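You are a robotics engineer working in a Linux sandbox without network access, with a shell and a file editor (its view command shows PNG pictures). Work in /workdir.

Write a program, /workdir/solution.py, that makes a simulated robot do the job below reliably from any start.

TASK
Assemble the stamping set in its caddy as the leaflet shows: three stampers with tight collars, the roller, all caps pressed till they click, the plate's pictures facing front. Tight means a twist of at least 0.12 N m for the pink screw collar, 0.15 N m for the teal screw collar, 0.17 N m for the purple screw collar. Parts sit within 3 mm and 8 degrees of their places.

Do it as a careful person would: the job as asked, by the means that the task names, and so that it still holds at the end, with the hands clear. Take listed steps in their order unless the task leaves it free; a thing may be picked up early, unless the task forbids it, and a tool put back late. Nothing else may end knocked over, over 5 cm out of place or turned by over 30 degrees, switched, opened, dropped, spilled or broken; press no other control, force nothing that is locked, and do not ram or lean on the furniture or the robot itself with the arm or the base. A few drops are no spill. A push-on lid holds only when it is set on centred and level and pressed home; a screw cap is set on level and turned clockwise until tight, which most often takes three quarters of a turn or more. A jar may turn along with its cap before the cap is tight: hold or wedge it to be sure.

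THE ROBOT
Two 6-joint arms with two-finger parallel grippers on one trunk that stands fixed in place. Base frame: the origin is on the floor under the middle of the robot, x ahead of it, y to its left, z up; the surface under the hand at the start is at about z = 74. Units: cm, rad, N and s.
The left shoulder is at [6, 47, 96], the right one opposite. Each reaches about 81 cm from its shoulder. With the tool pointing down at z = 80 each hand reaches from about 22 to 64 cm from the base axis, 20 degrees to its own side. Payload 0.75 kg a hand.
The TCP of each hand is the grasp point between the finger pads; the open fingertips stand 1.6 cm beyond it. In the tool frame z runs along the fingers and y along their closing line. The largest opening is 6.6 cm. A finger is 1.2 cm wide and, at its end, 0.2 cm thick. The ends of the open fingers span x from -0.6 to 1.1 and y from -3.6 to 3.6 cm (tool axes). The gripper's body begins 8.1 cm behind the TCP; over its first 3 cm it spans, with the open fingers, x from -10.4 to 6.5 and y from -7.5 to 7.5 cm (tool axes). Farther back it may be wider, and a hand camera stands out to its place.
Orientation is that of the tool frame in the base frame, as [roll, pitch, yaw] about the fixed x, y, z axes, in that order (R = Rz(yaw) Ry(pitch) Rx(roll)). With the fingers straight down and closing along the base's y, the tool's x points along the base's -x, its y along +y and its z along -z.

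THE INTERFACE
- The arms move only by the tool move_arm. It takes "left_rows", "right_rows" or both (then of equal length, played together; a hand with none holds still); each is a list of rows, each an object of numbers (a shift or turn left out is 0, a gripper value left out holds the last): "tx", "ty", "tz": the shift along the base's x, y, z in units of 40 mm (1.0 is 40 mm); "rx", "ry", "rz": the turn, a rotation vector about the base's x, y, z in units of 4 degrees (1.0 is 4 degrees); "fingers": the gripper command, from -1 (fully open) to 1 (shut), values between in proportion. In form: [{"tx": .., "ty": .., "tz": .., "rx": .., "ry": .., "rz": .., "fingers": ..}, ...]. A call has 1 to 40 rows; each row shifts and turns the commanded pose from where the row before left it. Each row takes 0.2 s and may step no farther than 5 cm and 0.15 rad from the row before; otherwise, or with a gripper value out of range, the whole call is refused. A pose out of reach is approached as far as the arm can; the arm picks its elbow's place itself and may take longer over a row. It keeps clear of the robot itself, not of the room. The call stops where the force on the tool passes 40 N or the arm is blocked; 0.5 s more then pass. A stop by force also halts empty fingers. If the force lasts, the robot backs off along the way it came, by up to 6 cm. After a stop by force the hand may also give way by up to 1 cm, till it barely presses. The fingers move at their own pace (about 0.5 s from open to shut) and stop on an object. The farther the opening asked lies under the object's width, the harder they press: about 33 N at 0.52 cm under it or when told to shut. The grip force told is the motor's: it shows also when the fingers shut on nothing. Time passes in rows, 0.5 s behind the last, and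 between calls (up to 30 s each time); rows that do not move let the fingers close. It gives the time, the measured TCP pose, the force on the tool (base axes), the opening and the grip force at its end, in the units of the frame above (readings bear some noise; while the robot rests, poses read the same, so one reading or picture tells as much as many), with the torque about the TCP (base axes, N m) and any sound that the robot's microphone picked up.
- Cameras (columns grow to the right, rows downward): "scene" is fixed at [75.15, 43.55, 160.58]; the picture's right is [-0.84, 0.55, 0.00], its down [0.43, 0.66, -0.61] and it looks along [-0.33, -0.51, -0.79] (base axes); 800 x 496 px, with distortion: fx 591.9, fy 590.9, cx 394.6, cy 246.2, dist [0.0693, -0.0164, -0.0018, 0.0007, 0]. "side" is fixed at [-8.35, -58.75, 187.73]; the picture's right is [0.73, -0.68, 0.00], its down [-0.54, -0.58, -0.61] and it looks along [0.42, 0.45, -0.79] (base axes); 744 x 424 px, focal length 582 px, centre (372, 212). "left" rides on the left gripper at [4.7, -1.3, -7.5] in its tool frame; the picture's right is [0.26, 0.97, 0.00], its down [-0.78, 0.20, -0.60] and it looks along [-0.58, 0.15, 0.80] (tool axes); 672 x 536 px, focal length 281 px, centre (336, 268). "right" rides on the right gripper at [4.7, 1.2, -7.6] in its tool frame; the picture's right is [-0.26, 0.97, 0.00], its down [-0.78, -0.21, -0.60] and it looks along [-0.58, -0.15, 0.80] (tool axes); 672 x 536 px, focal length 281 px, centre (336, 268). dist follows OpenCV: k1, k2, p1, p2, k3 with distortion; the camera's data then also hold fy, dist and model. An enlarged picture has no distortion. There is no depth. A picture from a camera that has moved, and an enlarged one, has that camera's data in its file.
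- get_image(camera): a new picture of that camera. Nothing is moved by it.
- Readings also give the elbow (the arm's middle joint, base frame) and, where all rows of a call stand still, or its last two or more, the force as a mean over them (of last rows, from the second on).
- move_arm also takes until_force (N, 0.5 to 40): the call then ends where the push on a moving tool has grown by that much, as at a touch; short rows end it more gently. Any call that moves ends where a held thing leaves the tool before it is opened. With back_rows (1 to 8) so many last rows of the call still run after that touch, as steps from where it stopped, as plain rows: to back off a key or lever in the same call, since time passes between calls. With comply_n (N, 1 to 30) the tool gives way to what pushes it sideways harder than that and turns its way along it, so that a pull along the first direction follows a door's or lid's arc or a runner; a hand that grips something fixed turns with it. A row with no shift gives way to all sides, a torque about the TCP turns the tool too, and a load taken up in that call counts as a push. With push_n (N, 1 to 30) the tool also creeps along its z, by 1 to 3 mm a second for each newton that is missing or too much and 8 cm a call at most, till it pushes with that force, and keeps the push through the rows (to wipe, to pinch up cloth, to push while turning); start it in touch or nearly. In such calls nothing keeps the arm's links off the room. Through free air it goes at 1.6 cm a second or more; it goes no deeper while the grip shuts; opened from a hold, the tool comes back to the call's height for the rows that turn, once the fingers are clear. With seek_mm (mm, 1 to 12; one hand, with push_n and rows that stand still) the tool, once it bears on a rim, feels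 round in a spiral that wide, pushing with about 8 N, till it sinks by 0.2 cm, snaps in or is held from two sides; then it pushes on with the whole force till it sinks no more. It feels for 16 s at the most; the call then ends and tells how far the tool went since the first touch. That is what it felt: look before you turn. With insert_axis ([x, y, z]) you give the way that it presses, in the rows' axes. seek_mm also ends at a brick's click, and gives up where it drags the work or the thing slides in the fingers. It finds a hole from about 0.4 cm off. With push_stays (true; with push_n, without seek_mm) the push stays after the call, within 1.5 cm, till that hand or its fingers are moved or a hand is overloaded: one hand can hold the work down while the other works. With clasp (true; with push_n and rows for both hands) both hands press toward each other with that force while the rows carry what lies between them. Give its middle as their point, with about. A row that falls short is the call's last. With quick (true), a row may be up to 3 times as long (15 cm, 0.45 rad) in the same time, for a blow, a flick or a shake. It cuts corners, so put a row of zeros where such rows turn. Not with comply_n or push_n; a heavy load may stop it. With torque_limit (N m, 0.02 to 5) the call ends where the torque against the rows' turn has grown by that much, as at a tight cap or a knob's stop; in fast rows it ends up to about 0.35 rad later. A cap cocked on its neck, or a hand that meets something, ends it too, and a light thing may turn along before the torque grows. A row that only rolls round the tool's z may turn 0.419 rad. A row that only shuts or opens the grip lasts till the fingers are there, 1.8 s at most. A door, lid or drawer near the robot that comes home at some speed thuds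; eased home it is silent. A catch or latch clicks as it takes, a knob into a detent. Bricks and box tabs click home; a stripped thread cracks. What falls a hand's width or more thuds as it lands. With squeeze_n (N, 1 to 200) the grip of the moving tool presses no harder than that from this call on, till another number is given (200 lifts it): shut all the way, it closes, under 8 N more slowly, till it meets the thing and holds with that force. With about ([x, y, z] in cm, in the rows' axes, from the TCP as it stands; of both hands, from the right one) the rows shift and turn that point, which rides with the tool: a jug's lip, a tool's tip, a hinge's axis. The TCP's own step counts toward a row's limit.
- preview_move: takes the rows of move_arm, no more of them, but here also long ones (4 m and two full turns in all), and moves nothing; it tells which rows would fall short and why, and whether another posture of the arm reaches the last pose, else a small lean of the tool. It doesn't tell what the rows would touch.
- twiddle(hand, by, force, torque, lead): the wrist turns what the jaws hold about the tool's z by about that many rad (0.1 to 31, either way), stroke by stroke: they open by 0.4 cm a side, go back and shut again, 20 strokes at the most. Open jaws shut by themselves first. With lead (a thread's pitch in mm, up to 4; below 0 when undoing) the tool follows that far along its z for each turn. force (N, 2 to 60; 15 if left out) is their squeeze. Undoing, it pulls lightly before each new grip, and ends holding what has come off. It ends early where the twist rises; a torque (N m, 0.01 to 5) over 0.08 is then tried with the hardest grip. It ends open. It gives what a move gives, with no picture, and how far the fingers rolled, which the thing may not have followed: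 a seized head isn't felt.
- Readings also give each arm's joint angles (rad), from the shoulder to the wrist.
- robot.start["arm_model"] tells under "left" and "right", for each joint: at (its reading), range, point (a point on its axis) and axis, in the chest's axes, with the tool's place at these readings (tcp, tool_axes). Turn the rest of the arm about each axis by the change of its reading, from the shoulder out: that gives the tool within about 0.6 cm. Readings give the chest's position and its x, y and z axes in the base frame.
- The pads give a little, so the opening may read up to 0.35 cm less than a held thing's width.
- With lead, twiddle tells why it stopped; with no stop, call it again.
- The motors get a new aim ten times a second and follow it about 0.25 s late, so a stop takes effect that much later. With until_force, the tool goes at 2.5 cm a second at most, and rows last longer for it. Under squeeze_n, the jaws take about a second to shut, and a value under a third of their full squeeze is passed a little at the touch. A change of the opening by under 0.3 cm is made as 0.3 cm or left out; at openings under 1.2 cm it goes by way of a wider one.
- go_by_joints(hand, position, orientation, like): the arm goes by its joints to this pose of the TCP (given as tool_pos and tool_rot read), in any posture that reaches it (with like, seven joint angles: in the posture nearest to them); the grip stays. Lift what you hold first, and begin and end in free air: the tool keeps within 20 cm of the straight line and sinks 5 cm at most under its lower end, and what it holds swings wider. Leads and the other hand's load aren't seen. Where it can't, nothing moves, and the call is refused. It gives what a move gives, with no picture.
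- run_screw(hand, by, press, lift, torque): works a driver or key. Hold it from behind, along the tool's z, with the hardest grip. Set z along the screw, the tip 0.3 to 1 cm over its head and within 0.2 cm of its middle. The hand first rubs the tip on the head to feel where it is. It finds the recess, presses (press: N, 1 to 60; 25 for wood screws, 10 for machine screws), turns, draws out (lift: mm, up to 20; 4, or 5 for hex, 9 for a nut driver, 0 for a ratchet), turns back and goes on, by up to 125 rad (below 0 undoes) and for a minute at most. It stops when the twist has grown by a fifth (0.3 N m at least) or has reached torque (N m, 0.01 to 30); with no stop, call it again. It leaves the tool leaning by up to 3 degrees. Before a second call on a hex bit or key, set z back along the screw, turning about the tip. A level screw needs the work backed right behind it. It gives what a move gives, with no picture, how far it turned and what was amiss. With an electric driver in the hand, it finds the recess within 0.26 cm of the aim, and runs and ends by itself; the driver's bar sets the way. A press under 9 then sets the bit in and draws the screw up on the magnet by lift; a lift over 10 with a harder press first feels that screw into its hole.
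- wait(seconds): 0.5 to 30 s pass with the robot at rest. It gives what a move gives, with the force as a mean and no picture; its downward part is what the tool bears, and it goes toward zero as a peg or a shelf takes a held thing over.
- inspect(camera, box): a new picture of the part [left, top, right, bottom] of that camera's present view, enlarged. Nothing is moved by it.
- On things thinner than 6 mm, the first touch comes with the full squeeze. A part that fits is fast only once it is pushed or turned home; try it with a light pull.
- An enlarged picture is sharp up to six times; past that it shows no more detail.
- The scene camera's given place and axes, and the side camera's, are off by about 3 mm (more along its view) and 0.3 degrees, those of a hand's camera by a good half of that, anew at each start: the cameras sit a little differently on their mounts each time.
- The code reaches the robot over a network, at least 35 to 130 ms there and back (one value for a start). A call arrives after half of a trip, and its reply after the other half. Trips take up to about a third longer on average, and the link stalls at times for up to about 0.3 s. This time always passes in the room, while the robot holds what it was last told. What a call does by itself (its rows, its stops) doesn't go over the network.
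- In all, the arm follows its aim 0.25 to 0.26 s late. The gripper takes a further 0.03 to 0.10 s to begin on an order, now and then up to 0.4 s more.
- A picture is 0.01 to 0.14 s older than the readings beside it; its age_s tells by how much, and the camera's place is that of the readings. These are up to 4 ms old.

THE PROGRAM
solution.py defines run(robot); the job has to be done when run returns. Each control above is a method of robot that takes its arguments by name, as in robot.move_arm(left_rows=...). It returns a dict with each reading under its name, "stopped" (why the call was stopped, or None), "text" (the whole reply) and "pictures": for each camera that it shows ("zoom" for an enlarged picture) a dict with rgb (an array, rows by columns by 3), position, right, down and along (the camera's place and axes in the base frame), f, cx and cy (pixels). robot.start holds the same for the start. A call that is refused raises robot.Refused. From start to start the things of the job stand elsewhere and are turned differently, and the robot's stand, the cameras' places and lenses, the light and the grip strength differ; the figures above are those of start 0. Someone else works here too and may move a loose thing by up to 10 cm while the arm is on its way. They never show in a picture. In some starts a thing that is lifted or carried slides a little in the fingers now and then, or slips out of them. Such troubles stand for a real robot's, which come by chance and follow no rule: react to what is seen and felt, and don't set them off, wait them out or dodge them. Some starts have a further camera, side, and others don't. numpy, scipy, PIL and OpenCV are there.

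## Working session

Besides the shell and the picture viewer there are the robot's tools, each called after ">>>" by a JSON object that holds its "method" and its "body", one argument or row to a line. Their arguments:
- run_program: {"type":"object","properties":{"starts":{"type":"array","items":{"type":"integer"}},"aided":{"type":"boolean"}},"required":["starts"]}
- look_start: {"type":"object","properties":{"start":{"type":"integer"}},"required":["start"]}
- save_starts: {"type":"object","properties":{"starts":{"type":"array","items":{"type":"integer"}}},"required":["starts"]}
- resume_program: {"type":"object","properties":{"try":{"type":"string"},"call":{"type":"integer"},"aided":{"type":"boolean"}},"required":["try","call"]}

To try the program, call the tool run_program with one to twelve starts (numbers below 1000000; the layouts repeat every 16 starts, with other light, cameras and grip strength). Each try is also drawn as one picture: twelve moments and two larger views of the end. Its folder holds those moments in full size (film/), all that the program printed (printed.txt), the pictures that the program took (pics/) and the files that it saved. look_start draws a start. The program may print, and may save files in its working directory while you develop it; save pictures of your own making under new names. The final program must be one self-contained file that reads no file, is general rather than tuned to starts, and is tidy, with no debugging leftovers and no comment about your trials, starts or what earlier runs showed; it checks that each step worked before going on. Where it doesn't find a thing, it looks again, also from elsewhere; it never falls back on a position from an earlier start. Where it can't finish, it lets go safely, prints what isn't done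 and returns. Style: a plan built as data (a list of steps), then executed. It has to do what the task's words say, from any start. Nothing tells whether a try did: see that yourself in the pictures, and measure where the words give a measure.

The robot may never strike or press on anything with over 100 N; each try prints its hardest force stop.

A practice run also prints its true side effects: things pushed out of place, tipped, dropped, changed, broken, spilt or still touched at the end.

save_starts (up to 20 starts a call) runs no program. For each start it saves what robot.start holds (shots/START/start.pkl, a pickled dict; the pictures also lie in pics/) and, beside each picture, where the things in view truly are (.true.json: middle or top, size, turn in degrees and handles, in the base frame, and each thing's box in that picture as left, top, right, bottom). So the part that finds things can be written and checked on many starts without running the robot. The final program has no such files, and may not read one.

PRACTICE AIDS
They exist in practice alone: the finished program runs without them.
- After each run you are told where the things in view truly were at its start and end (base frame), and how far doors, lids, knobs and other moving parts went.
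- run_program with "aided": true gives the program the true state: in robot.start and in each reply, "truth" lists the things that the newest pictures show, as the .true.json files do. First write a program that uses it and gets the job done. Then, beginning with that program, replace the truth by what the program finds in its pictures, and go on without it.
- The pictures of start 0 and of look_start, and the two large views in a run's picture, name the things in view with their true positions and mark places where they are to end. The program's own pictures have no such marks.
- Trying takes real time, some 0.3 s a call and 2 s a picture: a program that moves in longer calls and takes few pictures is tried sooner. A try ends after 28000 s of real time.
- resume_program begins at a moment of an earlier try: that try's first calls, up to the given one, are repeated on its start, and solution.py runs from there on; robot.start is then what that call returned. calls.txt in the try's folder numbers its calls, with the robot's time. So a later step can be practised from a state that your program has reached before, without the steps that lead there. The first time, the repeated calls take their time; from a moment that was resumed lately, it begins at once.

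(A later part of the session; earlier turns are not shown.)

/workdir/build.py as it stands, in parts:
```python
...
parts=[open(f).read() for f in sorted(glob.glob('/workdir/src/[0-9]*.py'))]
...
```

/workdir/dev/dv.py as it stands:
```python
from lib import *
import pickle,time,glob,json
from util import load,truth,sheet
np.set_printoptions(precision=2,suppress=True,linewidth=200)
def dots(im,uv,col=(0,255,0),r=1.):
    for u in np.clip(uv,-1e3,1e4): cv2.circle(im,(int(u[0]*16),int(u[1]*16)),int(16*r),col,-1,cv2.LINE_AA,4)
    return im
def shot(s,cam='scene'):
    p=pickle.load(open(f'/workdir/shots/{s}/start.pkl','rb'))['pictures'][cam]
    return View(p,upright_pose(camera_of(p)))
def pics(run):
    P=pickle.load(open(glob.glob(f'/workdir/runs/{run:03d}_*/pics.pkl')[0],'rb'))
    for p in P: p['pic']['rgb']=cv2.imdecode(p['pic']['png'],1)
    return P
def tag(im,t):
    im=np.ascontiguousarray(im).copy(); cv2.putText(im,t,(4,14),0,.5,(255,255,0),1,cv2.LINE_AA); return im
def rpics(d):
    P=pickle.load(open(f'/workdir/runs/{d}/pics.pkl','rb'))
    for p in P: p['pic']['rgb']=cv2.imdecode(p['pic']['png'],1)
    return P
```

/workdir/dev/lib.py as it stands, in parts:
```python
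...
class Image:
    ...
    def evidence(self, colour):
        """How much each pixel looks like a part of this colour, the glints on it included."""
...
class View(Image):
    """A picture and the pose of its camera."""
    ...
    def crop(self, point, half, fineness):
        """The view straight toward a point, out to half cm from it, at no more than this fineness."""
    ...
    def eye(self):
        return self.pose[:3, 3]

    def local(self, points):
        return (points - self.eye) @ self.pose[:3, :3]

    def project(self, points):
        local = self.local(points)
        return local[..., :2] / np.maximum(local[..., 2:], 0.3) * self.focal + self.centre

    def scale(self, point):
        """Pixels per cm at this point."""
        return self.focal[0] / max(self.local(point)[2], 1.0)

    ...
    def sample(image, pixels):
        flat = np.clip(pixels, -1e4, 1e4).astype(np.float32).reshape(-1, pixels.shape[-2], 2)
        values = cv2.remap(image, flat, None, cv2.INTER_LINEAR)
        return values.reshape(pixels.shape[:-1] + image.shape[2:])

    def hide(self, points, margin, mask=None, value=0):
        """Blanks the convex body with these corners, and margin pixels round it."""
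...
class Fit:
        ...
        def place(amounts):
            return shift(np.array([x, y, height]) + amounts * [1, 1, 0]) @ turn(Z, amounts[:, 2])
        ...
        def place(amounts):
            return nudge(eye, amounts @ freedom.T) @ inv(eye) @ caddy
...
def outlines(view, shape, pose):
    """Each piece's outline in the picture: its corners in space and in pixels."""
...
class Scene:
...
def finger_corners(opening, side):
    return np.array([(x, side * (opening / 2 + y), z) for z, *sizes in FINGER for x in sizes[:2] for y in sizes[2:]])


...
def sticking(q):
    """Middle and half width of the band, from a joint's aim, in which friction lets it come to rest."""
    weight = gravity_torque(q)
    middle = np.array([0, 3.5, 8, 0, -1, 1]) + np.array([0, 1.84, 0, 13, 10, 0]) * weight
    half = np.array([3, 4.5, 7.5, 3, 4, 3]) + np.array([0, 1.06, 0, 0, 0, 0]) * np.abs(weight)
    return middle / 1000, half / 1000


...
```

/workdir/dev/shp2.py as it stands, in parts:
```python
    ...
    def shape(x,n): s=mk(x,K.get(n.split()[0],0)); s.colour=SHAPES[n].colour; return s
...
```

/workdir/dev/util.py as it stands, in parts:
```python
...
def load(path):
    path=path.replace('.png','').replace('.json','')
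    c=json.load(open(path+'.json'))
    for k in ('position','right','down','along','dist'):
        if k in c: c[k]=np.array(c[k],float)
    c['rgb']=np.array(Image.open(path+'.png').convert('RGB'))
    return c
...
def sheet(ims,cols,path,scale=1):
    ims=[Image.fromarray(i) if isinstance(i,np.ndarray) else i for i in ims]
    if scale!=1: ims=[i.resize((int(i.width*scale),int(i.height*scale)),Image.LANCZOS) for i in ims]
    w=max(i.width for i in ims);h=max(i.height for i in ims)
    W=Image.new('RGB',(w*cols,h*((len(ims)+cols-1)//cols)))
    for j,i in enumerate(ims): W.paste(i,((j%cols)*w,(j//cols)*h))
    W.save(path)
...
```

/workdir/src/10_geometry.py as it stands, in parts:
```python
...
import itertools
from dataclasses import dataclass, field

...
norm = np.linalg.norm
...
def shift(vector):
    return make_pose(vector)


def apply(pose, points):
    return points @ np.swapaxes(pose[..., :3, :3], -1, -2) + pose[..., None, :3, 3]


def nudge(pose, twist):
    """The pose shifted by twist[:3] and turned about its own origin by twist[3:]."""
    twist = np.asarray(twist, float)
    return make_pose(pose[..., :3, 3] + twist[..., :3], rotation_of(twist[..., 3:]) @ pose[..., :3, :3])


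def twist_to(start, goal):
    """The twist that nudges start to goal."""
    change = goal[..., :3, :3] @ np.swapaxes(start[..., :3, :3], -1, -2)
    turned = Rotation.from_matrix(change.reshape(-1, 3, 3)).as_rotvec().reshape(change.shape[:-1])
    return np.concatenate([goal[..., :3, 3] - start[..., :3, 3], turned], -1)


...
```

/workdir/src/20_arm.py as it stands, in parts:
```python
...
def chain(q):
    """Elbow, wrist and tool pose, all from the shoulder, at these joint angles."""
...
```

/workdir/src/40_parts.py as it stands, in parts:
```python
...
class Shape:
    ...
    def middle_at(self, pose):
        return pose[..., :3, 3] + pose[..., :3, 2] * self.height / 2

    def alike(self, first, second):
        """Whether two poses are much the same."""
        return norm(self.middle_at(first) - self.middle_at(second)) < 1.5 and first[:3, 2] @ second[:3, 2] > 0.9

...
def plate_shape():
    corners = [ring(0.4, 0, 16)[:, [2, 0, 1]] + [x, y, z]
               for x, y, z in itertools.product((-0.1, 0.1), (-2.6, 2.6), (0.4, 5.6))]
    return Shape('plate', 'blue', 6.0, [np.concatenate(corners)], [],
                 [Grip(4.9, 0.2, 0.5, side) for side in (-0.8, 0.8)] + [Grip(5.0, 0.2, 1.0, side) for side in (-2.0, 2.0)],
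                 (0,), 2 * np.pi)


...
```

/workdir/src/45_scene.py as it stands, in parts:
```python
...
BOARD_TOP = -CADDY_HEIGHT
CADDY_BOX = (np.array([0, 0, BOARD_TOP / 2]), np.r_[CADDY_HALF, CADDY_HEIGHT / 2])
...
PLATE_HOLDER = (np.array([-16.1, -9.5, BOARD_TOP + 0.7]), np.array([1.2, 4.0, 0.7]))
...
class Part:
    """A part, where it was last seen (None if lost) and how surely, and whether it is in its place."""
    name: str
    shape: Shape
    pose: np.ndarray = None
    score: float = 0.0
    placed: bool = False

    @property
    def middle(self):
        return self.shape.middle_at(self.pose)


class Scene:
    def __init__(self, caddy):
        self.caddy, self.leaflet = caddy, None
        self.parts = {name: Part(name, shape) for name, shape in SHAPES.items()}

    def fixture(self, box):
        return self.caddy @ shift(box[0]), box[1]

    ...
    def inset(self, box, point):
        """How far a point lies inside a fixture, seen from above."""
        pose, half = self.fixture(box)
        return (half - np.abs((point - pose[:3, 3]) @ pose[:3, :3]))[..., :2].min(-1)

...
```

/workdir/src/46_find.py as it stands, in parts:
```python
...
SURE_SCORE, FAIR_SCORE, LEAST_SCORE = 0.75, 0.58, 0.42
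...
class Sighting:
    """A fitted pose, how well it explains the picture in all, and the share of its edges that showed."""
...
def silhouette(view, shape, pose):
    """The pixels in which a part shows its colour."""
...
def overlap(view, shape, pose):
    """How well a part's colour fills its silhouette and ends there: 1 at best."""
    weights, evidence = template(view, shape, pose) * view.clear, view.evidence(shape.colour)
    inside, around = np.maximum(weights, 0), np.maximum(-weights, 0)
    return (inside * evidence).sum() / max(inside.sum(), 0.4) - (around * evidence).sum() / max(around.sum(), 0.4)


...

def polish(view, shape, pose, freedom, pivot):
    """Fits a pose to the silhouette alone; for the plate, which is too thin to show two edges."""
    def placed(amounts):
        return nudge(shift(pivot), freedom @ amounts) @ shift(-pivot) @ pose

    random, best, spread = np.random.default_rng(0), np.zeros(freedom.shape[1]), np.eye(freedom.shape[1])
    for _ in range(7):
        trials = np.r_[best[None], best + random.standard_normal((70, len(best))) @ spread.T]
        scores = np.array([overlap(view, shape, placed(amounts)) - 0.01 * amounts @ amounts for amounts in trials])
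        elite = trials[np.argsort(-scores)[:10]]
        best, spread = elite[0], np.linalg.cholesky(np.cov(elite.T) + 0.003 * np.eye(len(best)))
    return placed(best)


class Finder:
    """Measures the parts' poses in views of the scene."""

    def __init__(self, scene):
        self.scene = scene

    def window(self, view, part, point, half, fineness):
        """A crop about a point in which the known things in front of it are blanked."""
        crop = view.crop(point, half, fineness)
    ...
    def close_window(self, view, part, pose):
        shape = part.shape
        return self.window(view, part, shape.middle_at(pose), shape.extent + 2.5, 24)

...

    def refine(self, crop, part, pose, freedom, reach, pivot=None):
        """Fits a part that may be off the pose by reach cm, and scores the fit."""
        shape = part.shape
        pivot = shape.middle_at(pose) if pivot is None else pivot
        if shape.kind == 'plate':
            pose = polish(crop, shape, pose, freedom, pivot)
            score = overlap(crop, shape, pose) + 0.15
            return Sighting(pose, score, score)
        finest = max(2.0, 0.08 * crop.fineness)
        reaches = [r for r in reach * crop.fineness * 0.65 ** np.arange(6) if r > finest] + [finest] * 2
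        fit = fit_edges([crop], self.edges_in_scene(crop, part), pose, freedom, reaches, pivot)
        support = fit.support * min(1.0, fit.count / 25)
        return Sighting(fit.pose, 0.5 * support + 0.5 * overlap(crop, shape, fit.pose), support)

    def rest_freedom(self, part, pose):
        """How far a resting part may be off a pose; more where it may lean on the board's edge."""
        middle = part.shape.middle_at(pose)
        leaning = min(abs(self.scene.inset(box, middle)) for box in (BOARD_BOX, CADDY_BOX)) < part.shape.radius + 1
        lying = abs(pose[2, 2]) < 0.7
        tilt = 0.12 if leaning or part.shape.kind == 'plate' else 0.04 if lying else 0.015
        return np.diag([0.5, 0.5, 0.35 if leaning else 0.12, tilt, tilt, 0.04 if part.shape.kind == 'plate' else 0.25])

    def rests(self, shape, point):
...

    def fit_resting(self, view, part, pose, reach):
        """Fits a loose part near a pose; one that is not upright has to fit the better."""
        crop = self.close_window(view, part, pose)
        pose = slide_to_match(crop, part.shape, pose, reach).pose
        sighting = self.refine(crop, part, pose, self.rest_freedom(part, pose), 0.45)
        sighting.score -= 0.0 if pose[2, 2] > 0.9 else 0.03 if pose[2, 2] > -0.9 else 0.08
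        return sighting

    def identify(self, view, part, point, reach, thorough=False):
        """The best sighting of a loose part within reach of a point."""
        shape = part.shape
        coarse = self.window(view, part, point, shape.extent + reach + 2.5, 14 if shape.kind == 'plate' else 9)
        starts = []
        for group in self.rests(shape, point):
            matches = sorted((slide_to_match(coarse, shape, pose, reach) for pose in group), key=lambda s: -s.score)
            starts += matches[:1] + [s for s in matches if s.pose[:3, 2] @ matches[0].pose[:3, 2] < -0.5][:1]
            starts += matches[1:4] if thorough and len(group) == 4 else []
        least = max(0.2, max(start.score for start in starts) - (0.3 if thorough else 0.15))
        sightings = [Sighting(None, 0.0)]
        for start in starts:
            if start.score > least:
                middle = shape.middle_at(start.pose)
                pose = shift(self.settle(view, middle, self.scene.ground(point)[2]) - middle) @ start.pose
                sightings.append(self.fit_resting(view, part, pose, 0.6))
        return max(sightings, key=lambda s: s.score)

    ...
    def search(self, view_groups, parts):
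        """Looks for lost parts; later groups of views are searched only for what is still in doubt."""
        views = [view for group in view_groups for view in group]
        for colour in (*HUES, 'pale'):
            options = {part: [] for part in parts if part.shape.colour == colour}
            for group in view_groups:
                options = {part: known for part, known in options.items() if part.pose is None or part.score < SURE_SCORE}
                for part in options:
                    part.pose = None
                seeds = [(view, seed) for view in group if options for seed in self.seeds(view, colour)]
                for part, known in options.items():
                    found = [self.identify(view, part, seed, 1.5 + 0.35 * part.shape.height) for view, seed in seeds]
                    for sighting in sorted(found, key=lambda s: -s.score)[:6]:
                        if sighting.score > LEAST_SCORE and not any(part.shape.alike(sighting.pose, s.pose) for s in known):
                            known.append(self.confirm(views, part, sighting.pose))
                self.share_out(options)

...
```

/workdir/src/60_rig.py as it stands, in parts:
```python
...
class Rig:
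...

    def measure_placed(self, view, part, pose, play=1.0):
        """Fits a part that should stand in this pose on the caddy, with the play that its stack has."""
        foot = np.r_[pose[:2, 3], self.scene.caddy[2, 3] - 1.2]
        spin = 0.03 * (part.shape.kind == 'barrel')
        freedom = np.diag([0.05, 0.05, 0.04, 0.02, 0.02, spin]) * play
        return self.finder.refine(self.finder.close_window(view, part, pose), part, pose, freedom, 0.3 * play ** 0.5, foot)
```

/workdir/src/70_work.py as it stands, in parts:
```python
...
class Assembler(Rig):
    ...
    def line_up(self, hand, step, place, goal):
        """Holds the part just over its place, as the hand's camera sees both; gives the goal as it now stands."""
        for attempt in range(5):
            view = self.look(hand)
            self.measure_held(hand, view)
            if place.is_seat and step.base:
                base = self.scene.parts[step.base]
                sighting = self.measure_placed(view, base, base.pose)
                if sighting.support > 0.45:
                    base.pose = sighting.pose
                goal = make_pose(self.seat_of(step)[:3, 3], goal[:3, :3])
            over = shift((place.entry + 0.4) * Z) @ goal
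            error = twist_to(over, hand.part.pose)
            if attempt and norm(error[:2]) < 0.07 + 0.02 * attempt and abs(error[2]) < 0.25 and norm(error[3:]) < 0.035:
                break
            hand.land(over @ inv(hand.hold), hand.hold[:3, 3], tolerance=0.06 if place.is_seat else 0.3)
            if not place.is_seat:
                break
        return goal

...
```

```bash
cd /workdir; cat runs/021_start1/log.txt | cut -c1-170 | sed -n 150,400p | grep -v "not registered" | grep -v " held \| placed "; cat runs/021_start1/printed.txt | tail -20
```

```text
  #435 stroke 795 w4.65 0.02 0.03 -0.00 -0.00 0.04 
  #448 stroke 900 w4.79 0.02 -0.01 0.07 0.02 0.04 0.03 0.07 
  #461 stroke 1005 w4.65 0.04 0.05 0.09 0.01 0.02 0.04 0.05 
  #478 stroke 1098 w4.79 0.01 0.04 0.00 0.02 0.20 0.26 0.28 0.34 0.31 0.34 0.42 TIGHT
  => truth [46.6, -5.3, 80.8] tilt 0 yaw 33.0 off seat [-0.09  0.02 -0.02]
STEP 8 put teal collar #483 t768
  grasp right tilt 22 az -89 camz -0.4 q [ 0.64  0.59  1.82 -0.39  1.    2.51] h1.1 rise 2.1 1 0.6s
  #488 locate s0.93 [ 39.93 -30.48  75.6 ]  err [ 0.09 -0.09 -0.  ] tilt 1/0
  grasp right tilt 22 az -87 camz -0.4 q [ 0.65  0.58  1.83 -0.39  1.    2.48] h1.1 rise 2.1 1 0.5s
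  #492 locate s0.94 [ 39.97 -30.48  75.62]  err [ 0.13 -0.09  0.02] tilt 1/0
  place seat right tilt 22 az 87 camz -0.4 q [ 0.8   0.99  0.79  0.27  1.09 -0.71]
  #513 lower from [-0.03  0.04  1.64] [ 0.6 -0.2 -0.1]
  #516 lowered True [0.02 0.21 0.13] F [-2.5 -2.8  8.5]
  => truth [46.6, 1.9, 81.4] tilt 0 yaw 25.0 off seat [-0.01 -0.01  0.01]
STEP 9 tighten teal collar #522 t830
  #542 stroke 165 w3.95 -0.01 0.01 0.02 
  #551 stroke 270 w3.95 0.02 0.05 0.06 
  #560 stroke 375 w3.95 0.02 -0.00 0.07 
  #569 stroke 480 w3.95 -0.01 0.02 0.01 
  #578 stroke 585 w3.92 0.01 0.05 0.02 
  #587 stroke 690 w3.98 0.04 -0.01 -0.01 
  #598 stroke 795 w3.92 -0.00 0.01 0.04 0.00 0.01 
  #611 stroke 900 w3.98 0.03 -0.00 -0.04 -0.00 -0.02 0.02 0.05 
     land 2 [-0.03  0.26 -0.32] trim [ -4. -14.  30.   4. -24. -21.]
  #626 stroke 1005 w3.89 0.07 0.01 0.02 0.05 -0.02 0.02 -0.00 
     land 2 [-0.17  0.37 -0.47] trim [ -1. -17.  30.   1. -28. -16.]
  #645 stroke 1110 w3.89 0.05 -0.01 0.02 0.05 0.16 0.24 0.33 0.26 0.21 0.12 0.19 
     land 2 [-0.17  0.29 -0.48] trim [ -3. -18.  30.   2. -29. -20.]
  #655 stroke 1128 w3.86 0.22 0.35 TIGHT
  => truth [46.6, 2.0, 80.8] tilt 0 yaw 81.0 off seat [-0.01  0.1  -0.04]
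STEP 10 put pink collar #660 t1061
  grasp right tilt 38 az -17 camz -0.6 q [ 0.69  0.77  1.58 -1.    0.66  1.82] h1.1 rise 2.1 1 0.4s
  #668 locate s0.96 [ 54.46 -21.98  75.67]  err [ 0.12 -0.09  0.07] tilt 0/0
  grasp right tilt 37 az -15 camz -0.6 q [ 0.68  0.76  1.58 -0.99  0.64  1.78] h1.1 rise 2.1 1 0.5s
     land 2 [-0.08 -0.16 -0.08] trim [ 5. -4.  4. -9. -2. 11.]
  #674 locate s0.96 [ 54.48 -22.    75.66]  err [ 0.14 -0.11  0.06] tilt 0/0
     land 2 [-0.19 -0.02 -0.14] trim [  0.  -6.   9. -15. -11.  15.]
  place seat right tilt 38 az 66 camz -0.6 q [ 0.89  0.97  0.93  0.27  0.63 -0.39]
  #698 lower from [-0.02  0.02  1.62] [-0.2 -0.1 -0.3]
  #701 lowered True [-0.01  0.07  0.02] F [3.  1.8 9.9]
  => truth [46.6, 8.4, 81.4] tilt 0 yaw -60.0 off seat [-0.07 -0.01 -0.01]
STEP 11 tighten pink collar #707 t1133
  #727 stroke 155 w3.14 -0.03 0.01 0.02 
  #736 stroke 260 w3.22 -0.04 -0.03 0.03 
  #745 stroke 365 w3.14 -0.03 -0.00 0.05 
  #754 stroke 470 w3.22 -0.05 -0.04 0.05 
  #763 stroke 575 w3.14 -0.03 -0.00 0.06 
  #772 stroke 680 w3.19 0.03 0.01 0.01 
  #783 stroke 785 w3.16 -0.00 -0.02 -0.02 -0.01 0.03 
  #796 stroke 890 w3.19 -0.03 -0.03 0.02 -0.01 -0.00 -0.00 0.04 
  #809 stroke 995 w3.19 -0.04 -0.01 -0.01 -0.03 -0.03 -0.02 0.02 
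  #824 stroke 1100 w3.11 -0.01 -0.01 -0.01 -0.00 -0.00 0.14 0.03 
  #834 stroke 1148 w3.19 0.01 0.16 0.15 0.50 TIGHT
  => truth [46.5, 8.4, 80.8] tilt 0 yaw -31.0 off seat [-0.16 -0.   -0.06]
STEP 12 put purple cap #839 t1357
  grasp right tilt 22 az 104 camz -0.4 q [ 1.05  0.97  1.03  0.32  0.9  -0.9 ] h1.3 rise 2.3 1 0.9s
  #847 locate s0.93 [32.23  7.29 75.72]  err [-0.02 -0.02 -0.08] tilt 0/0
  grasp right tilt 23 az 109 camz -0.4 q [ 1.04  0.99  0.99  0.36  0.94 -0.98] h1.3 rise 2.3 1 0.9s
     land 2 [-0.27 -0.14 -0.32] trim [  1.  -8.  12.   9.  -4. -10.]
  #853 locate s0.94 [32.22  7.29 75.74]  err [-0.02 -0.02 -0.06] tilt 0/0
     land 2 [0.12 0.14 0.11] trim [ 2. -5. 20.  7. -2. -7.]
  place seat right tilt 22 az -3 camz -0.4 q [ 0.91  0.8   1.13 -0.38  1.02  1.2 ]
  #874 lower from [-0.01  0.01  1.33] [ 0.4 -0.6  0. ]
  #877 lowered True [-0.05 -0.02 -0.  ] F [-3.8 -4.7  6.8]
  => truth [46.5, -5.2, 82.3] tilt 0 yaw -74.0 off seat [-0.16  0.06  0.02]
STEP 13 press purple cap #882 t1424
   #895 move_arm   heard: snap
  => truth [46.5, -5.2, 82.1] tilt 0 yaw -74.0 off seat [-0.16  0.06 -0.01]
STEP 14 put teal cap #900 t1449
  grasp left tilt 16 az -106 camz -0.3 q [-1.02  0.79  1.37 -0.29  0.81  0.98] h1.3 rise 2.3 1 0.9s
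  #908 locate s0.90 [31.52 -1.86 75.86]  err [ 0.08 -0.07  0.06] tilt 1/0
  grasp left tilt 16 az -106 camz -0.3 q [-1.01  0.78  1.39 -0.3   0.8   0.97] h1.3 rise 2.3 1 1.0s
     land 2 [ 0.07 -0.16  0.08] trim [ -0.  -9.  22.  -7. -14.  -1.]
  #914 locate s0.90 [31.5 -1.9 75.8]  err [ 0.05 -0.11  0.  ] tilt 1/0
  place seat left tilt 15 az -92 camz -0.3 q [-0.78  0.94  0.84 -0.21  1.19  0.84]
     land 4 [-0.1   0.11 -0.28] trim [  2. -13.  30.  -6. -14.  -2.]
  #938 lower from [ 0.05 -0.04  1.39] [-0.4 -0.1  0.1]
  #941 lowered True [ 0.04 -0.02 -0.06] F [-9.3  9.7  5.7]
  => truth [46.6, 2.1, 82.3] tilt 0 yaw -128.0 off seat [-0.02  0.17  0.02]
STEP 15 press teal cap #946 t1515
   #957 move_arm   heard: snap
  => truth [46.6, 2.0, 82.1] tilt 0 yaw -128.0 off seat [-0.02  0.07 -0.01]
STEP 16 put pink cap #962 t1537
  grasp right tilt 38 az 102 camz -0.6 q [ 0.18  0.44  2.32  1.09  0.77 -2.51] h1.3 rise 2.3 1 0.7s
  #970 locate s0.93 [ 32.75 -30.37  75.84]  err [0.1  0.02 0.04] tilt 0/0
  grasp right tilt 38 az 103 camz -0.6 q [ 0.19  0.44  2.3   1.07  0.78 -2.49] h1.3 rise 2.3 1 0.6s
  #974 locate s0.93 [ 32.74 -30.41  75.84]  err [ 0.1  -0.02  0.04] tilt 0/0
  place seat right tilt 38 az 76 camz -0.6 q [ 0.86  1.    0.84  0.41  0.75 -0.63]
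  #1011 lower from [-0.01  0.02  1.33] [ 0.1 -0.3 -0.1]
  #1014 lowered True [0.04 0.06 0.18] F [-2.4 -3.4  9.3]
  => truth [46.5, 8.4, 82.2] tilt 0 yaw -116.0 off seat [-0.09  0.05 -0.13]
STEP 17 press pink cap #1019 t1627
   #1033 move_arm   heard: snap
  => truth [46.5, 8.4, 82.1] tilt 0 yaw -116.0 off seat [-0.09  0.05 -0.06]
STEP 18 put handle #1038 t1656
  grasp right tilt 23 az 44 camz -0.4 q [ 0.38  0.79  1.21  0.2   0.8  -0.45] h7.4 rise 5.8 1 0.4s
  #1046 locate s0.96 [ 60.9  -22.62  79.89]  err [0.16 0.07 0.09] tilt 0/0
  grasp right tilt 22 az 43 camz -0.4 q [ 0.39  0.79  1.19  0.18  0.81 -0.4 ] h7.4 rise 5.8 1 0.4s
  #1052 locate s0.95 [ 60.83 -22.63  79.88]  err [0.08 0.06 0.08] tilt 0/0
  place seat right tilt 22 az -55 camz -0.4 q [ 0.85  0.85  1.05 -0.4   1.36  2.05]
  #1078 lower from [0.04 0.02 2.31] [-0.1 -0.  -0. ]
  #1082 lowered True [ 0.04 -0.01 -0.08] F [ 0.4  0.5 10.4]
  => truth [46.5, -12.2, 81.0] tilt 0 yaw -15.0 off seat [-0.1  0.1 -0. ]
STEP 19 put roll #1087 t1730
  grasp right tilt 22 az -101 camz -0.4 q [ 0.48  0.72  1.51 -0.34  1.19  2.47] h2.6 rise 3.8 1 0.5s
  #1092 locate s0.82 [ 47.38 -32.23  77.37]  err [ 0.13 -0.04  0.17] tilt 0/0
  grasp right tilt 23 az -105 camz -0.4 q [ 0.5   0.73  1.46 -0.31  1.25  2.54] h2.6 rise 3.8 1 0.5s
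  #1098 locate s0.85 [ 47.37 -32.22  77.36]  err [ 0.12 -0.03  0.16] tilt 0/0
  place seat right tilt 23 az 89 camz -0.4 q [ 0.59  0.62  1.44  0.41  0.9  -1.13]
  #1119 lower from [-0.07  0.    5.98] [-0.1  0.3  0.3]
  #1128 lowered True [0.03 0.2  0.07] F [ 2.5  1.5 10.8]
  => truth [46.5, -12.1, 83.5] tilt 0 yaw 104.0 off seat [-0.15  0.11 -0.03]
STEP 20 put end cap #1133 t1799
  grasp right tilt 22 az 104 camz -0.4 q [ 0.41  0.69  1.6   0.5   0.86 -1.68] h1.3 rise 1.5 1 0.4s
  #1138 locate s0.85 [ 47.14 -22.11  75.52]  err [ 0.09 -0.03  0.12] tilt 0/0
  grasp right tilt 23 az 108 camz -0.4 q [ 0.41  0.71  1.56  0.51  0.9  -1.74] h1.1 rise 1.8 1 0.5s
     land 2 [ 0.17 -0.06  0.16] trim [-0. -7. 20.  8. -4. -9.]
  #1144 locate s0.82 [ 47.15 -22.14  75.52]  err [ 0.11 -0.05  0.12] tilt 0/0
  place seat right tilt 21 az 14 camz -0.4 q [ 0.78  0.52  1.48 -0.27  0.84  0.79]
  #1161 lower from [-0.04 -0.02  0.91] [ 0.1 -0.   0.2]
  #1163 lowered True [-0.07 -0.01 -0.1 ] F [-3.5 -3.9  8.3]
  => truth [46.4, -12.2, 86.7] tilt 0 yaw 175.0 off seat [-0.14  0.   -0.13]
STEP 21 press end cap #1168 t1848
     land 3 [-0.06 -0.19 -0.18] trim [  4. -19.  30.  -5. -19.   8.]
   #1181 move_arm   heard: snap
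  => truth [46.5, -12.2, 86.6] tilt 0 yaw 175.0 off seat [-0.04  0.   -0.13]
STEP 22 put plate #1186 t1873
  grasp left tilt 36 az -103 camz -0.6 q [-1.    0.89  1.15 -0.68  0.74  0.91] h5.0 rise 2.8 4 0.2s
 TROUBLE #1194 the plate is not where it was
 #1212 survey 11s caddy [48.85 -2.89 77.2 ] leaflet [68.73  4.39]
    plate [ 32.52 -13.11  77.86] s0.90 az 22  err [-0.32 -0.72  0.06] tilt 15/5
STEP 22 put plate #1212 t1895
  grasp left tilt 38 az -107 camz -0.6 q [-0.98  0.91  1.11 -0.72  0.8   0.87] h5.0 rise 2.8 4 0.2s
 TROUBLE #1217 the plate is not where it was
 #1235 survey 10s caddy [48.85 -2.89 77.2 ] leaflet [68.73  4.39]
    plate [ 32.49 -13.12  77.84] s0.91 az 19  err [-0.36 -0.73  0.04] tilt 15/5
STEP 22 put plate #1235 t1916
  grasp left tilt 37 az -108 camz -0.5 q [-0.98  0.92  1.1  -0.7   0.82  0.85] h5.0 rise 2.8 4 0.2s
 TROUBLE #1240 the plate is not where it was
done 22 of 23 calls 1240 real 1145 ['22#1194 the plate is not where it was', '22#1217 the plate is not where it was', '22#1240 the plate is not where it was']
```

View /workdir/runs/021_start1/film.png

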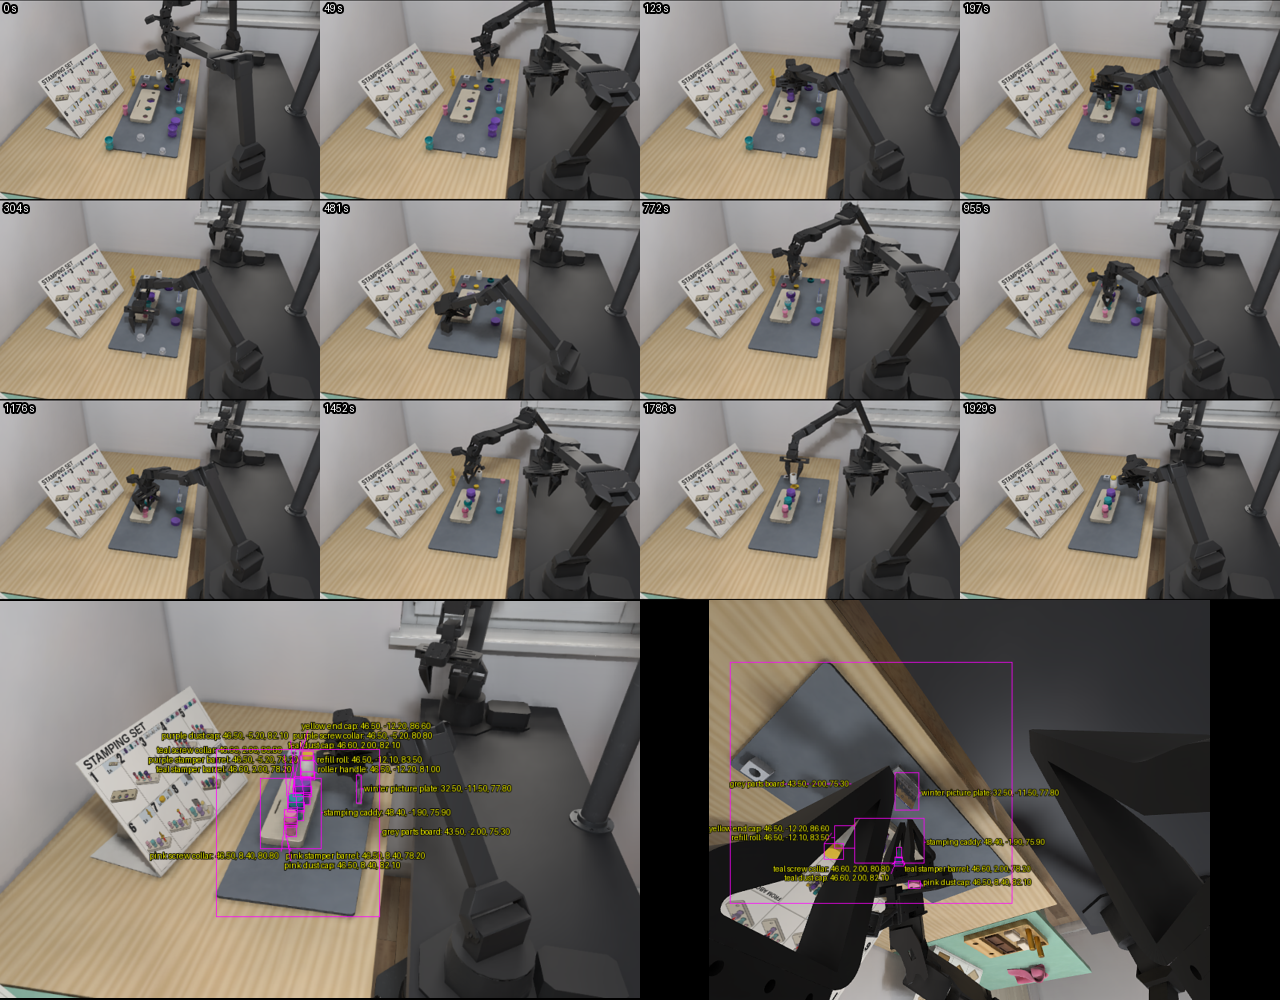

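```bash
cd /workdir; ls runs/021_start1/pics | tail -30 | tr '\n' ' '; cat > dev/rl.py <<'E'
from dv import *
from util import load
def looks(run):
    d=glob.glob(f'/workdir/runs/{run}*')[0]; L=pickle.load(open(d+'/looks.pkl','rb'))
    for l in L: l['dir']=d
    return L
def lview(l):
    f=glob.glob(l['dir']+'/pics/%03d_%s.png'%(l['n'],l['hand']))[0]
    v=View(load(f),l['pose'])
    for side in(-1,1): v.hide(apply(l['tool'],finger_corners(l['opening'],side)),6)
    return v
def lscene(l):
    sc=Scene(l['caddy']); sc.leaflet=l['leaflet']
    for n,(pose,pl,s) in l['parts'].items(): p=sc.parts[n]; p.pose,p.placed,p.score=pose,pl,s
    return sc
def drawpart(im,v,shape,pose,col=(0,255,0)):
    for _,px in outlines(v,shape,pose): cv2.polylines(im,[np.round(px*16).astype(np.int32)],True,col,1,cv2.LINE_AA,4)
    return im
def up(im,k): return cv2.resize(im,None,fx=k,fy=k,interpolation=cv2.INTER_CUBIC)
E
cd dev; cat > u1.py <<'E'
from rl import *
L=looks('021'); ims=[]
for l in L:
    if l['n']<1186 and l['n']>47: continue
    v=lview(l); sc=lscene(l); p=sc.parts['plate']; t=l['truth'].get('plate')
    c=apply(sc.caddy,np.array([[-16.1,-9.5,0.3]]))[0]
    if v.local(c)[2]<3: continue
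    u=v.project(c)
    if not(0<u[0]<672 and 0<u[1]<536): continue
    cr=v.crop(c,6,24); ims.append(tag(cv2.resize(cr.rgb,(256,256)),'%d %.0f'%(l['n'],v.scale(c))))
print(len(ims)); sheet(ims[:20],5,'../tmp/a.png')
E
python u1.py
```

```text
911_right.json 911_right.png 919_right.json 919_right.png 921_right.json 921_right.png 925_right.json 925_right.png 932_right.json 932_right.png 940_right.json 940_right.png 945_right.json 945_right.png 958_right.json 958_right.png 967_left.json 967_left.png 973_left.json 973_left.png 979_left.json 979_left.png 981_left.json 981_left.png 985_left.json 985_left.png 994_left.json 994_left.png 997_left.json 997_left.png Traceback (most recent call last):
  File "/workdir/dev/u1.py", line 5, in <module>
    v=lview(l); sc=lscene(l); p=sc.parts['plate']; t=l['truth'].get('plate')
  File "/workdir/dev/rl.py", line 8, in lview
    f=glob.glob(l['dir']+'/pics/%03d_%s.png'%(l['n'],l['hand']))[0]
      ~~~~~~~~~~~~~~~~~~~~~~~~~~~~~~~~~~~~~~~~~~~~~~~~~~~~~~~~~~^^^
IndexError: list index out of range
```

View /workdir/tmp/a.png

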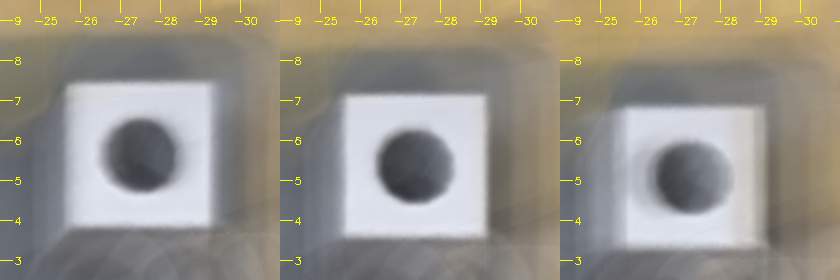

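```bash
cd /workdir; head -8 runs/021_start1/calls.txt | cut -c1-150; tail -5 runs/021_start1/calls.txt | cut -c1-150; ls runs/021_start1/pics | sort -n | grep png | tr '\n' ' ' | cut -c1-700; ls runs/021_start1/pics | grep png | wc -l; cd dev; python -c "
from rl import *
L=looks('021'); print([(l['n'],l['hand'][0]) for l in L][:30],len(L))"
```

```text
1 0.8 s go_by_joints
2 1.8 s move_arm
3 4.6 s move_arm
4 5.4 s go_by_joints
5 6.4 s move_arm
6 9.2 s move_arm
7 9.2 s get_image
8 12.7 s move_arm
1236 1923.1 s move_arm
1237 1926.9 s move_arm
1238 1927.9 s move_arm
1239 1929.1 s move_arm
1240 1929.2 s get_image
000_left.png 000_right.png 000_scene.png 000_side.png 008_scene.png 010_left.png 013_left.png 015_left.png 018_left.png 020_left.png 023_left.png 027_right.png 029_right.png 032_right.png 034_right.png 037_right.png 039_right.png 042_scene.png 043_zoom.png 044_zoom.png 045_zoom.png 046_zoom.png 047_zoom.png 048_zoom.png 049_side.png 050_zoom.png 051_zoom.png 052_zoom.png 053_zoom.png 054_zoom.png 055_zoom.png 062_left.png 066_left.png 074_left.png 076_left.png 081_left.png 092_left.png 102_left.png 108_left.png 112_left.png 119_left.png 122_left.png 126_left.png 137_left.png 147_left.png 157_left.png 162_left.png 169_left.png 176_left.png 178_left.png 183_left.png 193_left.png 200_left.png 2
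194
[(9, 'l'), (11, 'l'), (13, 'l'), (15, 'l'), (17, 'l'), (19, 'l'), (22, 'r'), (24, 'r'), (26, 'r'), (28, 'r'), (30, 'r'), (32, 'r'), (52, 'l'), (56, 'l'), (62, 'l'), (64, 'l'), (68, 'l'), (77, 'l'), (86, 'l'), (91, 'l'), (95, 'l'), (101, 'l'), (103, 'l'), (107, 'l'), (116, 'l'), (125, 'l'), (134, 'l'), (139, 'l'), (145, 'l'), (151, 'l')] 147
```

```bash
cd /workdir/dev; python - <<'E'
s=open('rl.py').read()
s=s.replace("    for l in L: l['dir']=d\n","    import os\n    F=sorted([f for f in glob.glob(d+'/pics/*.png') if f.endswith(('left.png','right.png')) and not os.path.basename(f).startswith('000')],key=lambda f:int(os.path.basename(f).split('_')[0]))\n    if len(F)!=len(L): print('pics',len(F),'looks',len(L))\n    for l,f in zip(L[::-1],F[::-1]): l['file']=f\n")
s=s.replace("f=glob.glob(l['dir']+'/pics/%03d_%s.png'%(l['n'],l['hand']))[0]","f=l['file']")
open('rl.py','w').write(s)
E
python u1.py
```

```text
9
```

View /workdir/tmp/a.png

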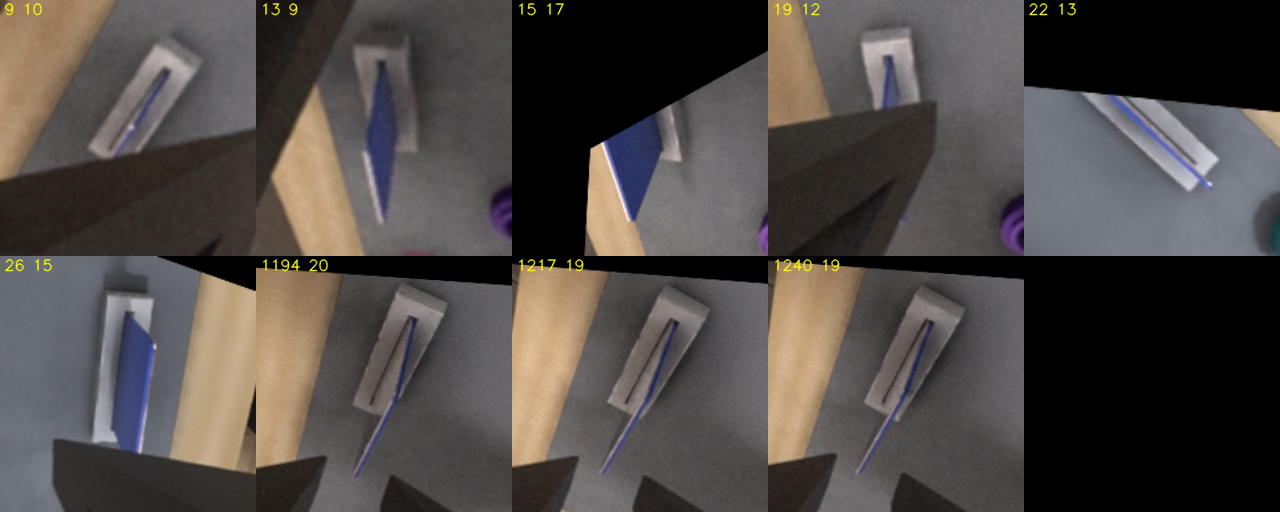

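```bash
cd /workdir/dev; cat > u2.py <<'E'
from rl import *
L={l['n']:l for l in looks('021')}
for f in sorted(glob.glob('../runs/021_start1/state*.pkl'),key=lambda f:int(f.split('_')[-1][:-4])):
    n,hs,*_=pickle.load(open(f,'rb'))
    if n in L:
        l=L[n]; h=[a for a,b in hs if a['name']==l['hand']][0]
        m,half=sticking(h['intent']); pred=h['aim']+m-h['side']*half
        d=twist_to(chain(pred)[2],chain(l['q'])[2])
        print(n,l['hand'][0],((l['q']-pred)*1e3).round(),d[:3],np.degrees(d[3:]).round(1),'q2 %.2f'%l['q'][2])
E
python u2.py
```

```text
86 l [ 1. -0.  3. -0.  4. -4.] [-0.08  0.13 -0.15] [0.2 0.4 0.2] q2 0.94
134 l [-3. -5.  9.  1. -2. -9.] [-0.25 -0.01 -0.04] [0.2 0.3 0.3] q2 1.08
183 l [ -5.   2.   5.   9.  -2. -12.] [-0.19 -0.07 -0.19] [ 0.1 -0.2 -0. ] q2 1.37
223 l [ -3.  -1.  13.   1. -11.  -7.] [-0.15  0.01 -0.34] [0.1 0.2 0.4] q2 0.87
272 l [-4. -1. 12. -4. -9. -6.] [-0.29 -0.15 -0.29] [0.  0.4 0.3] q2 0.82
320 l [-0. -1.  3.  1.  1. -5.] [-0.09  0.03 -0.04] [0.2 0.3 0.1] q2 1.26
358 r [ 2. -4.  7. -2. -4.  3.] [-0.07  0.01  0.06] [ 0.  -0.2 -0. ] q2 0.84
483 r [ -1. -14.  32.   0. -21.  -3.] [-0.16 -0.22 -0.16] [ 0.1 -0.1  0.2] q2 0.95
522 r [  2.  -6.  17.  -2. -12.   5.] [-0.17 -0.01 -0.15] [ 0.1 -0.   0. ] q2 0.85
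660 l [ -1.  -9.  27.   1. -13. -15.] [-0.2   0.17 -0.29] [0.2 0.2 0.7] q2 0.70
707 r [  4. -15.  34. -12. -22.  12.] [-0.23  0.03 -0.06] [ 0.1 -0.3  0.5] q2 0.69
839 l [  1. -18.  27.  -4. -19.  -6.] [-0.15  0.11  0.25] [-0.5 -0.3  0.6] q2 1.14
882 r [  1.  -9.  20.  -2. -13.   3.] [-0.18 -0.13 -0.1 ] [ 0.1 -0.   0.2] q2 1.15
900 r [  1. -21.  25.  -1. -15.  -5.] [-0.11 -0.03  0.45] [ 0.4 -0.4  0.5] q2 0.80
946 l [  1. -14.  25.  -1.  -8.  -6.] [-0.18  0.22  0.03] [0.1 0.3 0.4] q2 0.76
962 l [ 4. -6. 13. -1. -2. -8.] [ 0.01  0.31 -0.09] [0.1 0.3 0.6] q2 0.91
1019 r [ -2. -13.  28.  15. -13. -20.] [-0.16 -0.21 -0.03] [0.2 0.  0.3] q2 0.89
1038 l [  4. -11.  16.   2.  -8. -14.] [0.03 0.29 0.11] [-0.2 -0.1  0.9] q2 1.07
1087 r [  5. -13.  28.  -3.  -8.  10.] [-0.37 -0.14 -0.05] [-0.3 -0.1 -0.1] q2 0.93
1133 r [-6. -8. 15.  9. -0. -9.] [-0.18 -0.3  -0.02] [0.2 0.4 0. ] q2 1.35
1168 r [ -2. -13.  19.   1. -10.  -3.] [-0.18 -0.27  0.09] [ 0.2 -0.1  0.1] q2 1.49
1186 r [  2. -21.  43.  -6. -15.   7.] [-0.41 -0.44 -0.16] [-0.5  0.  -0.1] q2 1.00
```

```bash
cd /workdir; python - <<'E'
import re
def sub(path,a,b,n=1):
    s=open(path).read(); assert a in s,(path,a); open(path,'w').write(s.replace(a,b,n))
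F='src/46_find.py'
s=open(F).read()
i=s.index('def polish('); j=s.index('class Finder')
s=s[:i]+'''def fit_plate(view, shape, pose, freedom, pivot):
    """Fits the plate by its blue face and rim as a whole, since it is too thin to show two edges."""
    def placed(amounts):
        return nudge(shift(pivot), freedom @ amounts) @ shift(-pivot) @ pose

    def blurred(image, width):
        return cv2.GaussianBlur(image * near, (0, 0), max(width * view.fineness, 0.7))

    def likeness(amounts, seen, width):
        drawn = blurred(silhouette(view, shape, placed(amounts)), width)
        return (drawn * seen).sum() ** 2 / ((drawn ** 2).sum() * (seen ** 2).sum() + 1.0)

    near = np.zeros_like(view.clear)
    view.hide(apply(pose, shape.points), 2.0 * view.fineness, near, 1)
    near = (near * view.clear).astype(np.float32)
    random, best, spread = np.random.default_rng(0), np.zeros(freedom.shape[1]), np.eye(freedom.shape[1])
    for width in (0.3, 0.25, 0.2, 0.15, 0.1, 0.08, 0.06, 0.06):
        seen = blurred(view.evidence(shape.colour), width)
        trials = np.r_[best[None], best + random.standard_normal((60, len(best))) @ spread.T]
        scores = np.array([likeness(amounts, seen, width) - 0.004 * amounts @ amounts for amounts in trials])
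        elite = trials[np.argsort(-scores)[:10]]
        best, spread = elite[0], np.linalg.cholesky(np.cov(elite.T) + 0.004 * np.eye(len(best)))
    return Sighting(placed(best), scores.max(), scores.max())


'''+s[j:]
open(F,'w').write(s)
sub(F,'''            pose = polish(crop, shape, pose, freedom, pivot)
            score = overlap(crop, shape, pose) + 0.15
            return Sighting(pose, score, score)
''','''            return fit_plate(crop, self.showing_plate(shape, pose), pose, freedom, pivot)
''')
sub(F,'''    def refine(self''','''    def showing_plate(self, shape, pose):
        """The plate less what is sunk in a slot."""
        foot = pose[:3, 3]
        tops = [self.scene.fixture(box)[0][2, 3] + box[1][2] for box in (PLATE_HOLDER, CADDY_BOX)
                if self.scene.inset(box, foot) > 0 and pose[2, 2] > 0.9]
        sunk = np.clip(max(tops, default=foot[2]) - foot[2], 0, 2)
        return replace(shape, pieces=[np.maximum(shape.points, [-np.inf, -np.inf, sunk])])

    def refine(self''')
sub('src/10_geometry.py','import dataclass, field','import dataclass, field, replace')
sub(F,'''        tilt = 0.12 if leaning or part.shape.kind == 'plate' else 0.04 if lying else 0.015
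        return np.diag([0.5, 0.5, 0.35 if leaning else 0.12, tilt, tilt, 0.04 if part.shape.kind == 'plate' else 0.25])
''','''        tilt = 0.12 if leaning else 0.04 if lying else 0.015
        return np.diag([0.5, 0.5, 0.35 if leaning else 0.12, tilt, tilt, 0.25])
''')
sub(F,'''    def fit_resting(self, view, part, pose, reach):
        """Fits a loose part near a pose; one that is not upright has to fit the better."""
''','''    def fit_standing(self, view, part, pose, play=1.0):
        """Fits a part that should stand in this pose in a slot or on a stack, with the play that it has there."""
        foot = np.r_[pose[:2, 3], min(pose[2, 3] + 0.7, self.scene.caddy[2, 3] - 1.2)]
        freedom = np.diag([0.05, 0.05, 0.04, 0.02, 0.02, 0.03 * (part.shape.kind == 'barrel')]) * play
        if part.shape.kind == 'plate':
            freedom = np.diag([0.15, 0.15, 0.1, 0.012, 0.06, 0.012]) * play ** 0.5
        return self.refine(self.close_window(view, part, pose), part, pose, freedom, 0.3 * play ** 0.5, foot)

    def fit_berthed(self, view, part, berth):
        """Fits a part in a berth, where it may also sit askew."""
        straight = self.fit_standing(view, part, berth)
        if straight.score > SURE_SCORE:
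            return straight
        freedom = np.diag([0.4, 0.4, 0.4, 0.15, 0.15, 0.2 * bool(part.shape.symmetry)])
        askew = self.refine(self.close_window(view, part, berth), part, shift(0.3 * Z) @ berth, freedom, 1.0)
        askew.score -= 0.08
        return max(straight, askew, key=lambda s: s.score)

    def fit_resting(self, view, part, pose, reach):
        """Fits a loose part near a pose; one that is not upright has to fit the better."""
        for berth in part.berths:
            if part.shape.alike(berth, pose):
                return self.fit_berthed(view, part, berth)
''')
sub(F,'''14 if shape.kind == 'plate' else 9)''','9)')
sub(F,'''        sightings = [Sighting(None, 0.0)]
''','''        sightings = [Sighting(None, 0.0)] + [self.fit_berthed(view, part, berth) for berth in part.berths
                                             if thorough and norm(shape.middle_at(berth) - point) < reach + 1]
''')
sub(F,'''                    for sighting in sorted(found, key=lambda s: -s.score)[:6]:
''','''                    found += [Sighting(berth, 1.0) for berth in part.berths]
                    for sighting in sorted(found, key=lambda s: -s.score)[:6]:
''')
sub('src/45_scene.py','''    """A part, where it was last seen (None if lost) and how surely, and whether it is in its place."""''',
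'''    """A part, where it was last seen (None if lost) and how surely, and whether it is in its place.

    Its berths are the poses, off the ground or in a holder, in which it may be expected.
    """''')
sub('src/45_scene.py','''    placed: bool = False
''','''    placed: bool = False
    berths: list = field(default_factory=list)
''')
sub('src/45_scene.py','''SHAPES.items()}

    def fixture''','''SHAPES.items()}
        self.parts['plate'].berths.append(caddy @ shift(np.r_[PLATE_HOLDER[0][:2], BOARD_TOP]))

    def fixture''')
sub('src/40_parts.py',"                 (0,), 2 * np.pi)","                 (90, 270), 2 * np.pi)")
R='src/60_rig.py'
s=open(R).read(); i=s.index('\n    def measure_placed'); s=s[:i]+'\n\n'; open(R,'w').write(s)
s=open('src/70_work.py').read().replace('self.measure_placed(','self.finder.fit_standing('); open('src/70_work.py','w').write(s)
E
python build.py; cd dev; cat > u3.py <<'E'
from rl import *
L=looks('021'); ims=[]
for l in L:
    v=lview(l); sc=lscene(l); p=sc.parts['plate']; t=l['truth'].get('plate')
    c=apply(sc.caddy,np.array([[-16.1,-9.5,0.3]]))[0]
    if v.local(c)[2]<3 or v.scale(c)<9: continue
    u=v.project(c)
    if not(0<u[0]<672 and 0<u[1]<536) or v.sample(v.clear,v.project(apply(p.berths[0],p.shape.points))).mean()<.6: continue
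    F=Finder(sc); t0=time.time(); s=F.fit_berthed(v,p,p.berths[0]); dt=time.time()-t0
    cr=F.close_window(v,p,s.pose); cr2=View({'rgb':up(cr.rgb,1),'f':cr.focal[0],'cx':cr.centre[0]+.5,'cy':cr.centre[1]+.5},cr.pose)
    ims.append(tag(cv2.resize(drawpart(cr.rgb.copy(),cr,p.shape,s.pose),(256,256)),'%d %.0f s%.2f'%(l['n'],v.scale(c),s.score)))
    print(l['n'],'%.2f %.1fs'%(s.score,dt),p.shape.middle_at(s.pose)-l['off']-(t['centre'] if t else 0),np.degrees(twist_to(p.berths[0],s.pose)[3:]),t and t['tilt'],t and t['centre'])
print(len(ims)); sheet(ims[:15],5,'../tmp/a.png')
E
python u3.py
```

```text
26 0.96 0.1s [ 0.39 -0.77  0.01] [0.01 3.72 0.11] 2 [32.4, -11.5, 77.8]
300 0.93 0.1s [ 0.07 -0.02 -0.05] [-0.06  3.29 -0.43] 2 [32.4, -11.5, 77.8]
305 0.94 0.1s [ 0.11  0.01 -0.02] [ 0.07  3.7  -0.69] 2 [32.4, -11.5, 77.8]
312 0.94 0.1s [ 0.06 -0.04 -0.02] [-0.13  2.61 -0.74] 2 [32.4, -11.5, 77.8]
320 0.93 0.1s [ 0.04 -0.02 -0.04] [ 0.19  2.69 -0.88] 2 [32.4, -11.5, 77.8]
908 0.17 0.2s [ 0.12  0.1  -0.02] [0.21 4.77 0.54] 5 [32.5, -11.5, 77.8]
914 0.18 0.3s [0.06 0.02 0.  ] [-0.35  3.66 -0.24] 5 [32.5, -11.5, 77.8]
920 0.18 0.3s [ 0.01 -0.01  0.  ] [-0.23  1.14 -0.6 ] 5 [32.5, -11.5, 77.8]
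922 0.19 0.3s [ 0.11  0.02 -0.01] [0.27 4.15 0.38] 5 [32.5, -11.5, 77.8]
970 0.00 0.1s [ 0.01 -0.02  0.  ] [-0.02  1.48 -0.07] 5 [32.5, -11.5, 77.8]
974 0.00 0.1s [-0.1  -0.01  0.  ] [0. 0. 0.] 5 [32.5, -11.5, 77.8]
982 0.06 0.2s [ 0.01 -0.06 -0.1 ] [-0.02  1.58  0.18] 5 [32.5, -11.5, 77.8]
984 0.00 0.2s [-0.1  -0.01  0.  ] [0. 0. 0.] 5 [32.5, -11.5, 77.8]
1194 0.61 0.5s [0.14 0.15 0.02] [0.85 5.77 0.93] 5 [32.5, -11.5, 77.8]
1217 0.53 0.4s [ 0.12  0.15 -0.05] [0.63 5.59 0.76] 5 [32.5, -11.5, 77.8]
1240 0.54 0.4s [ 0.16  0.13 -0.07] [0.36 5.1  1.01] 5 [32.5, -11.5, 77.8]
16
```

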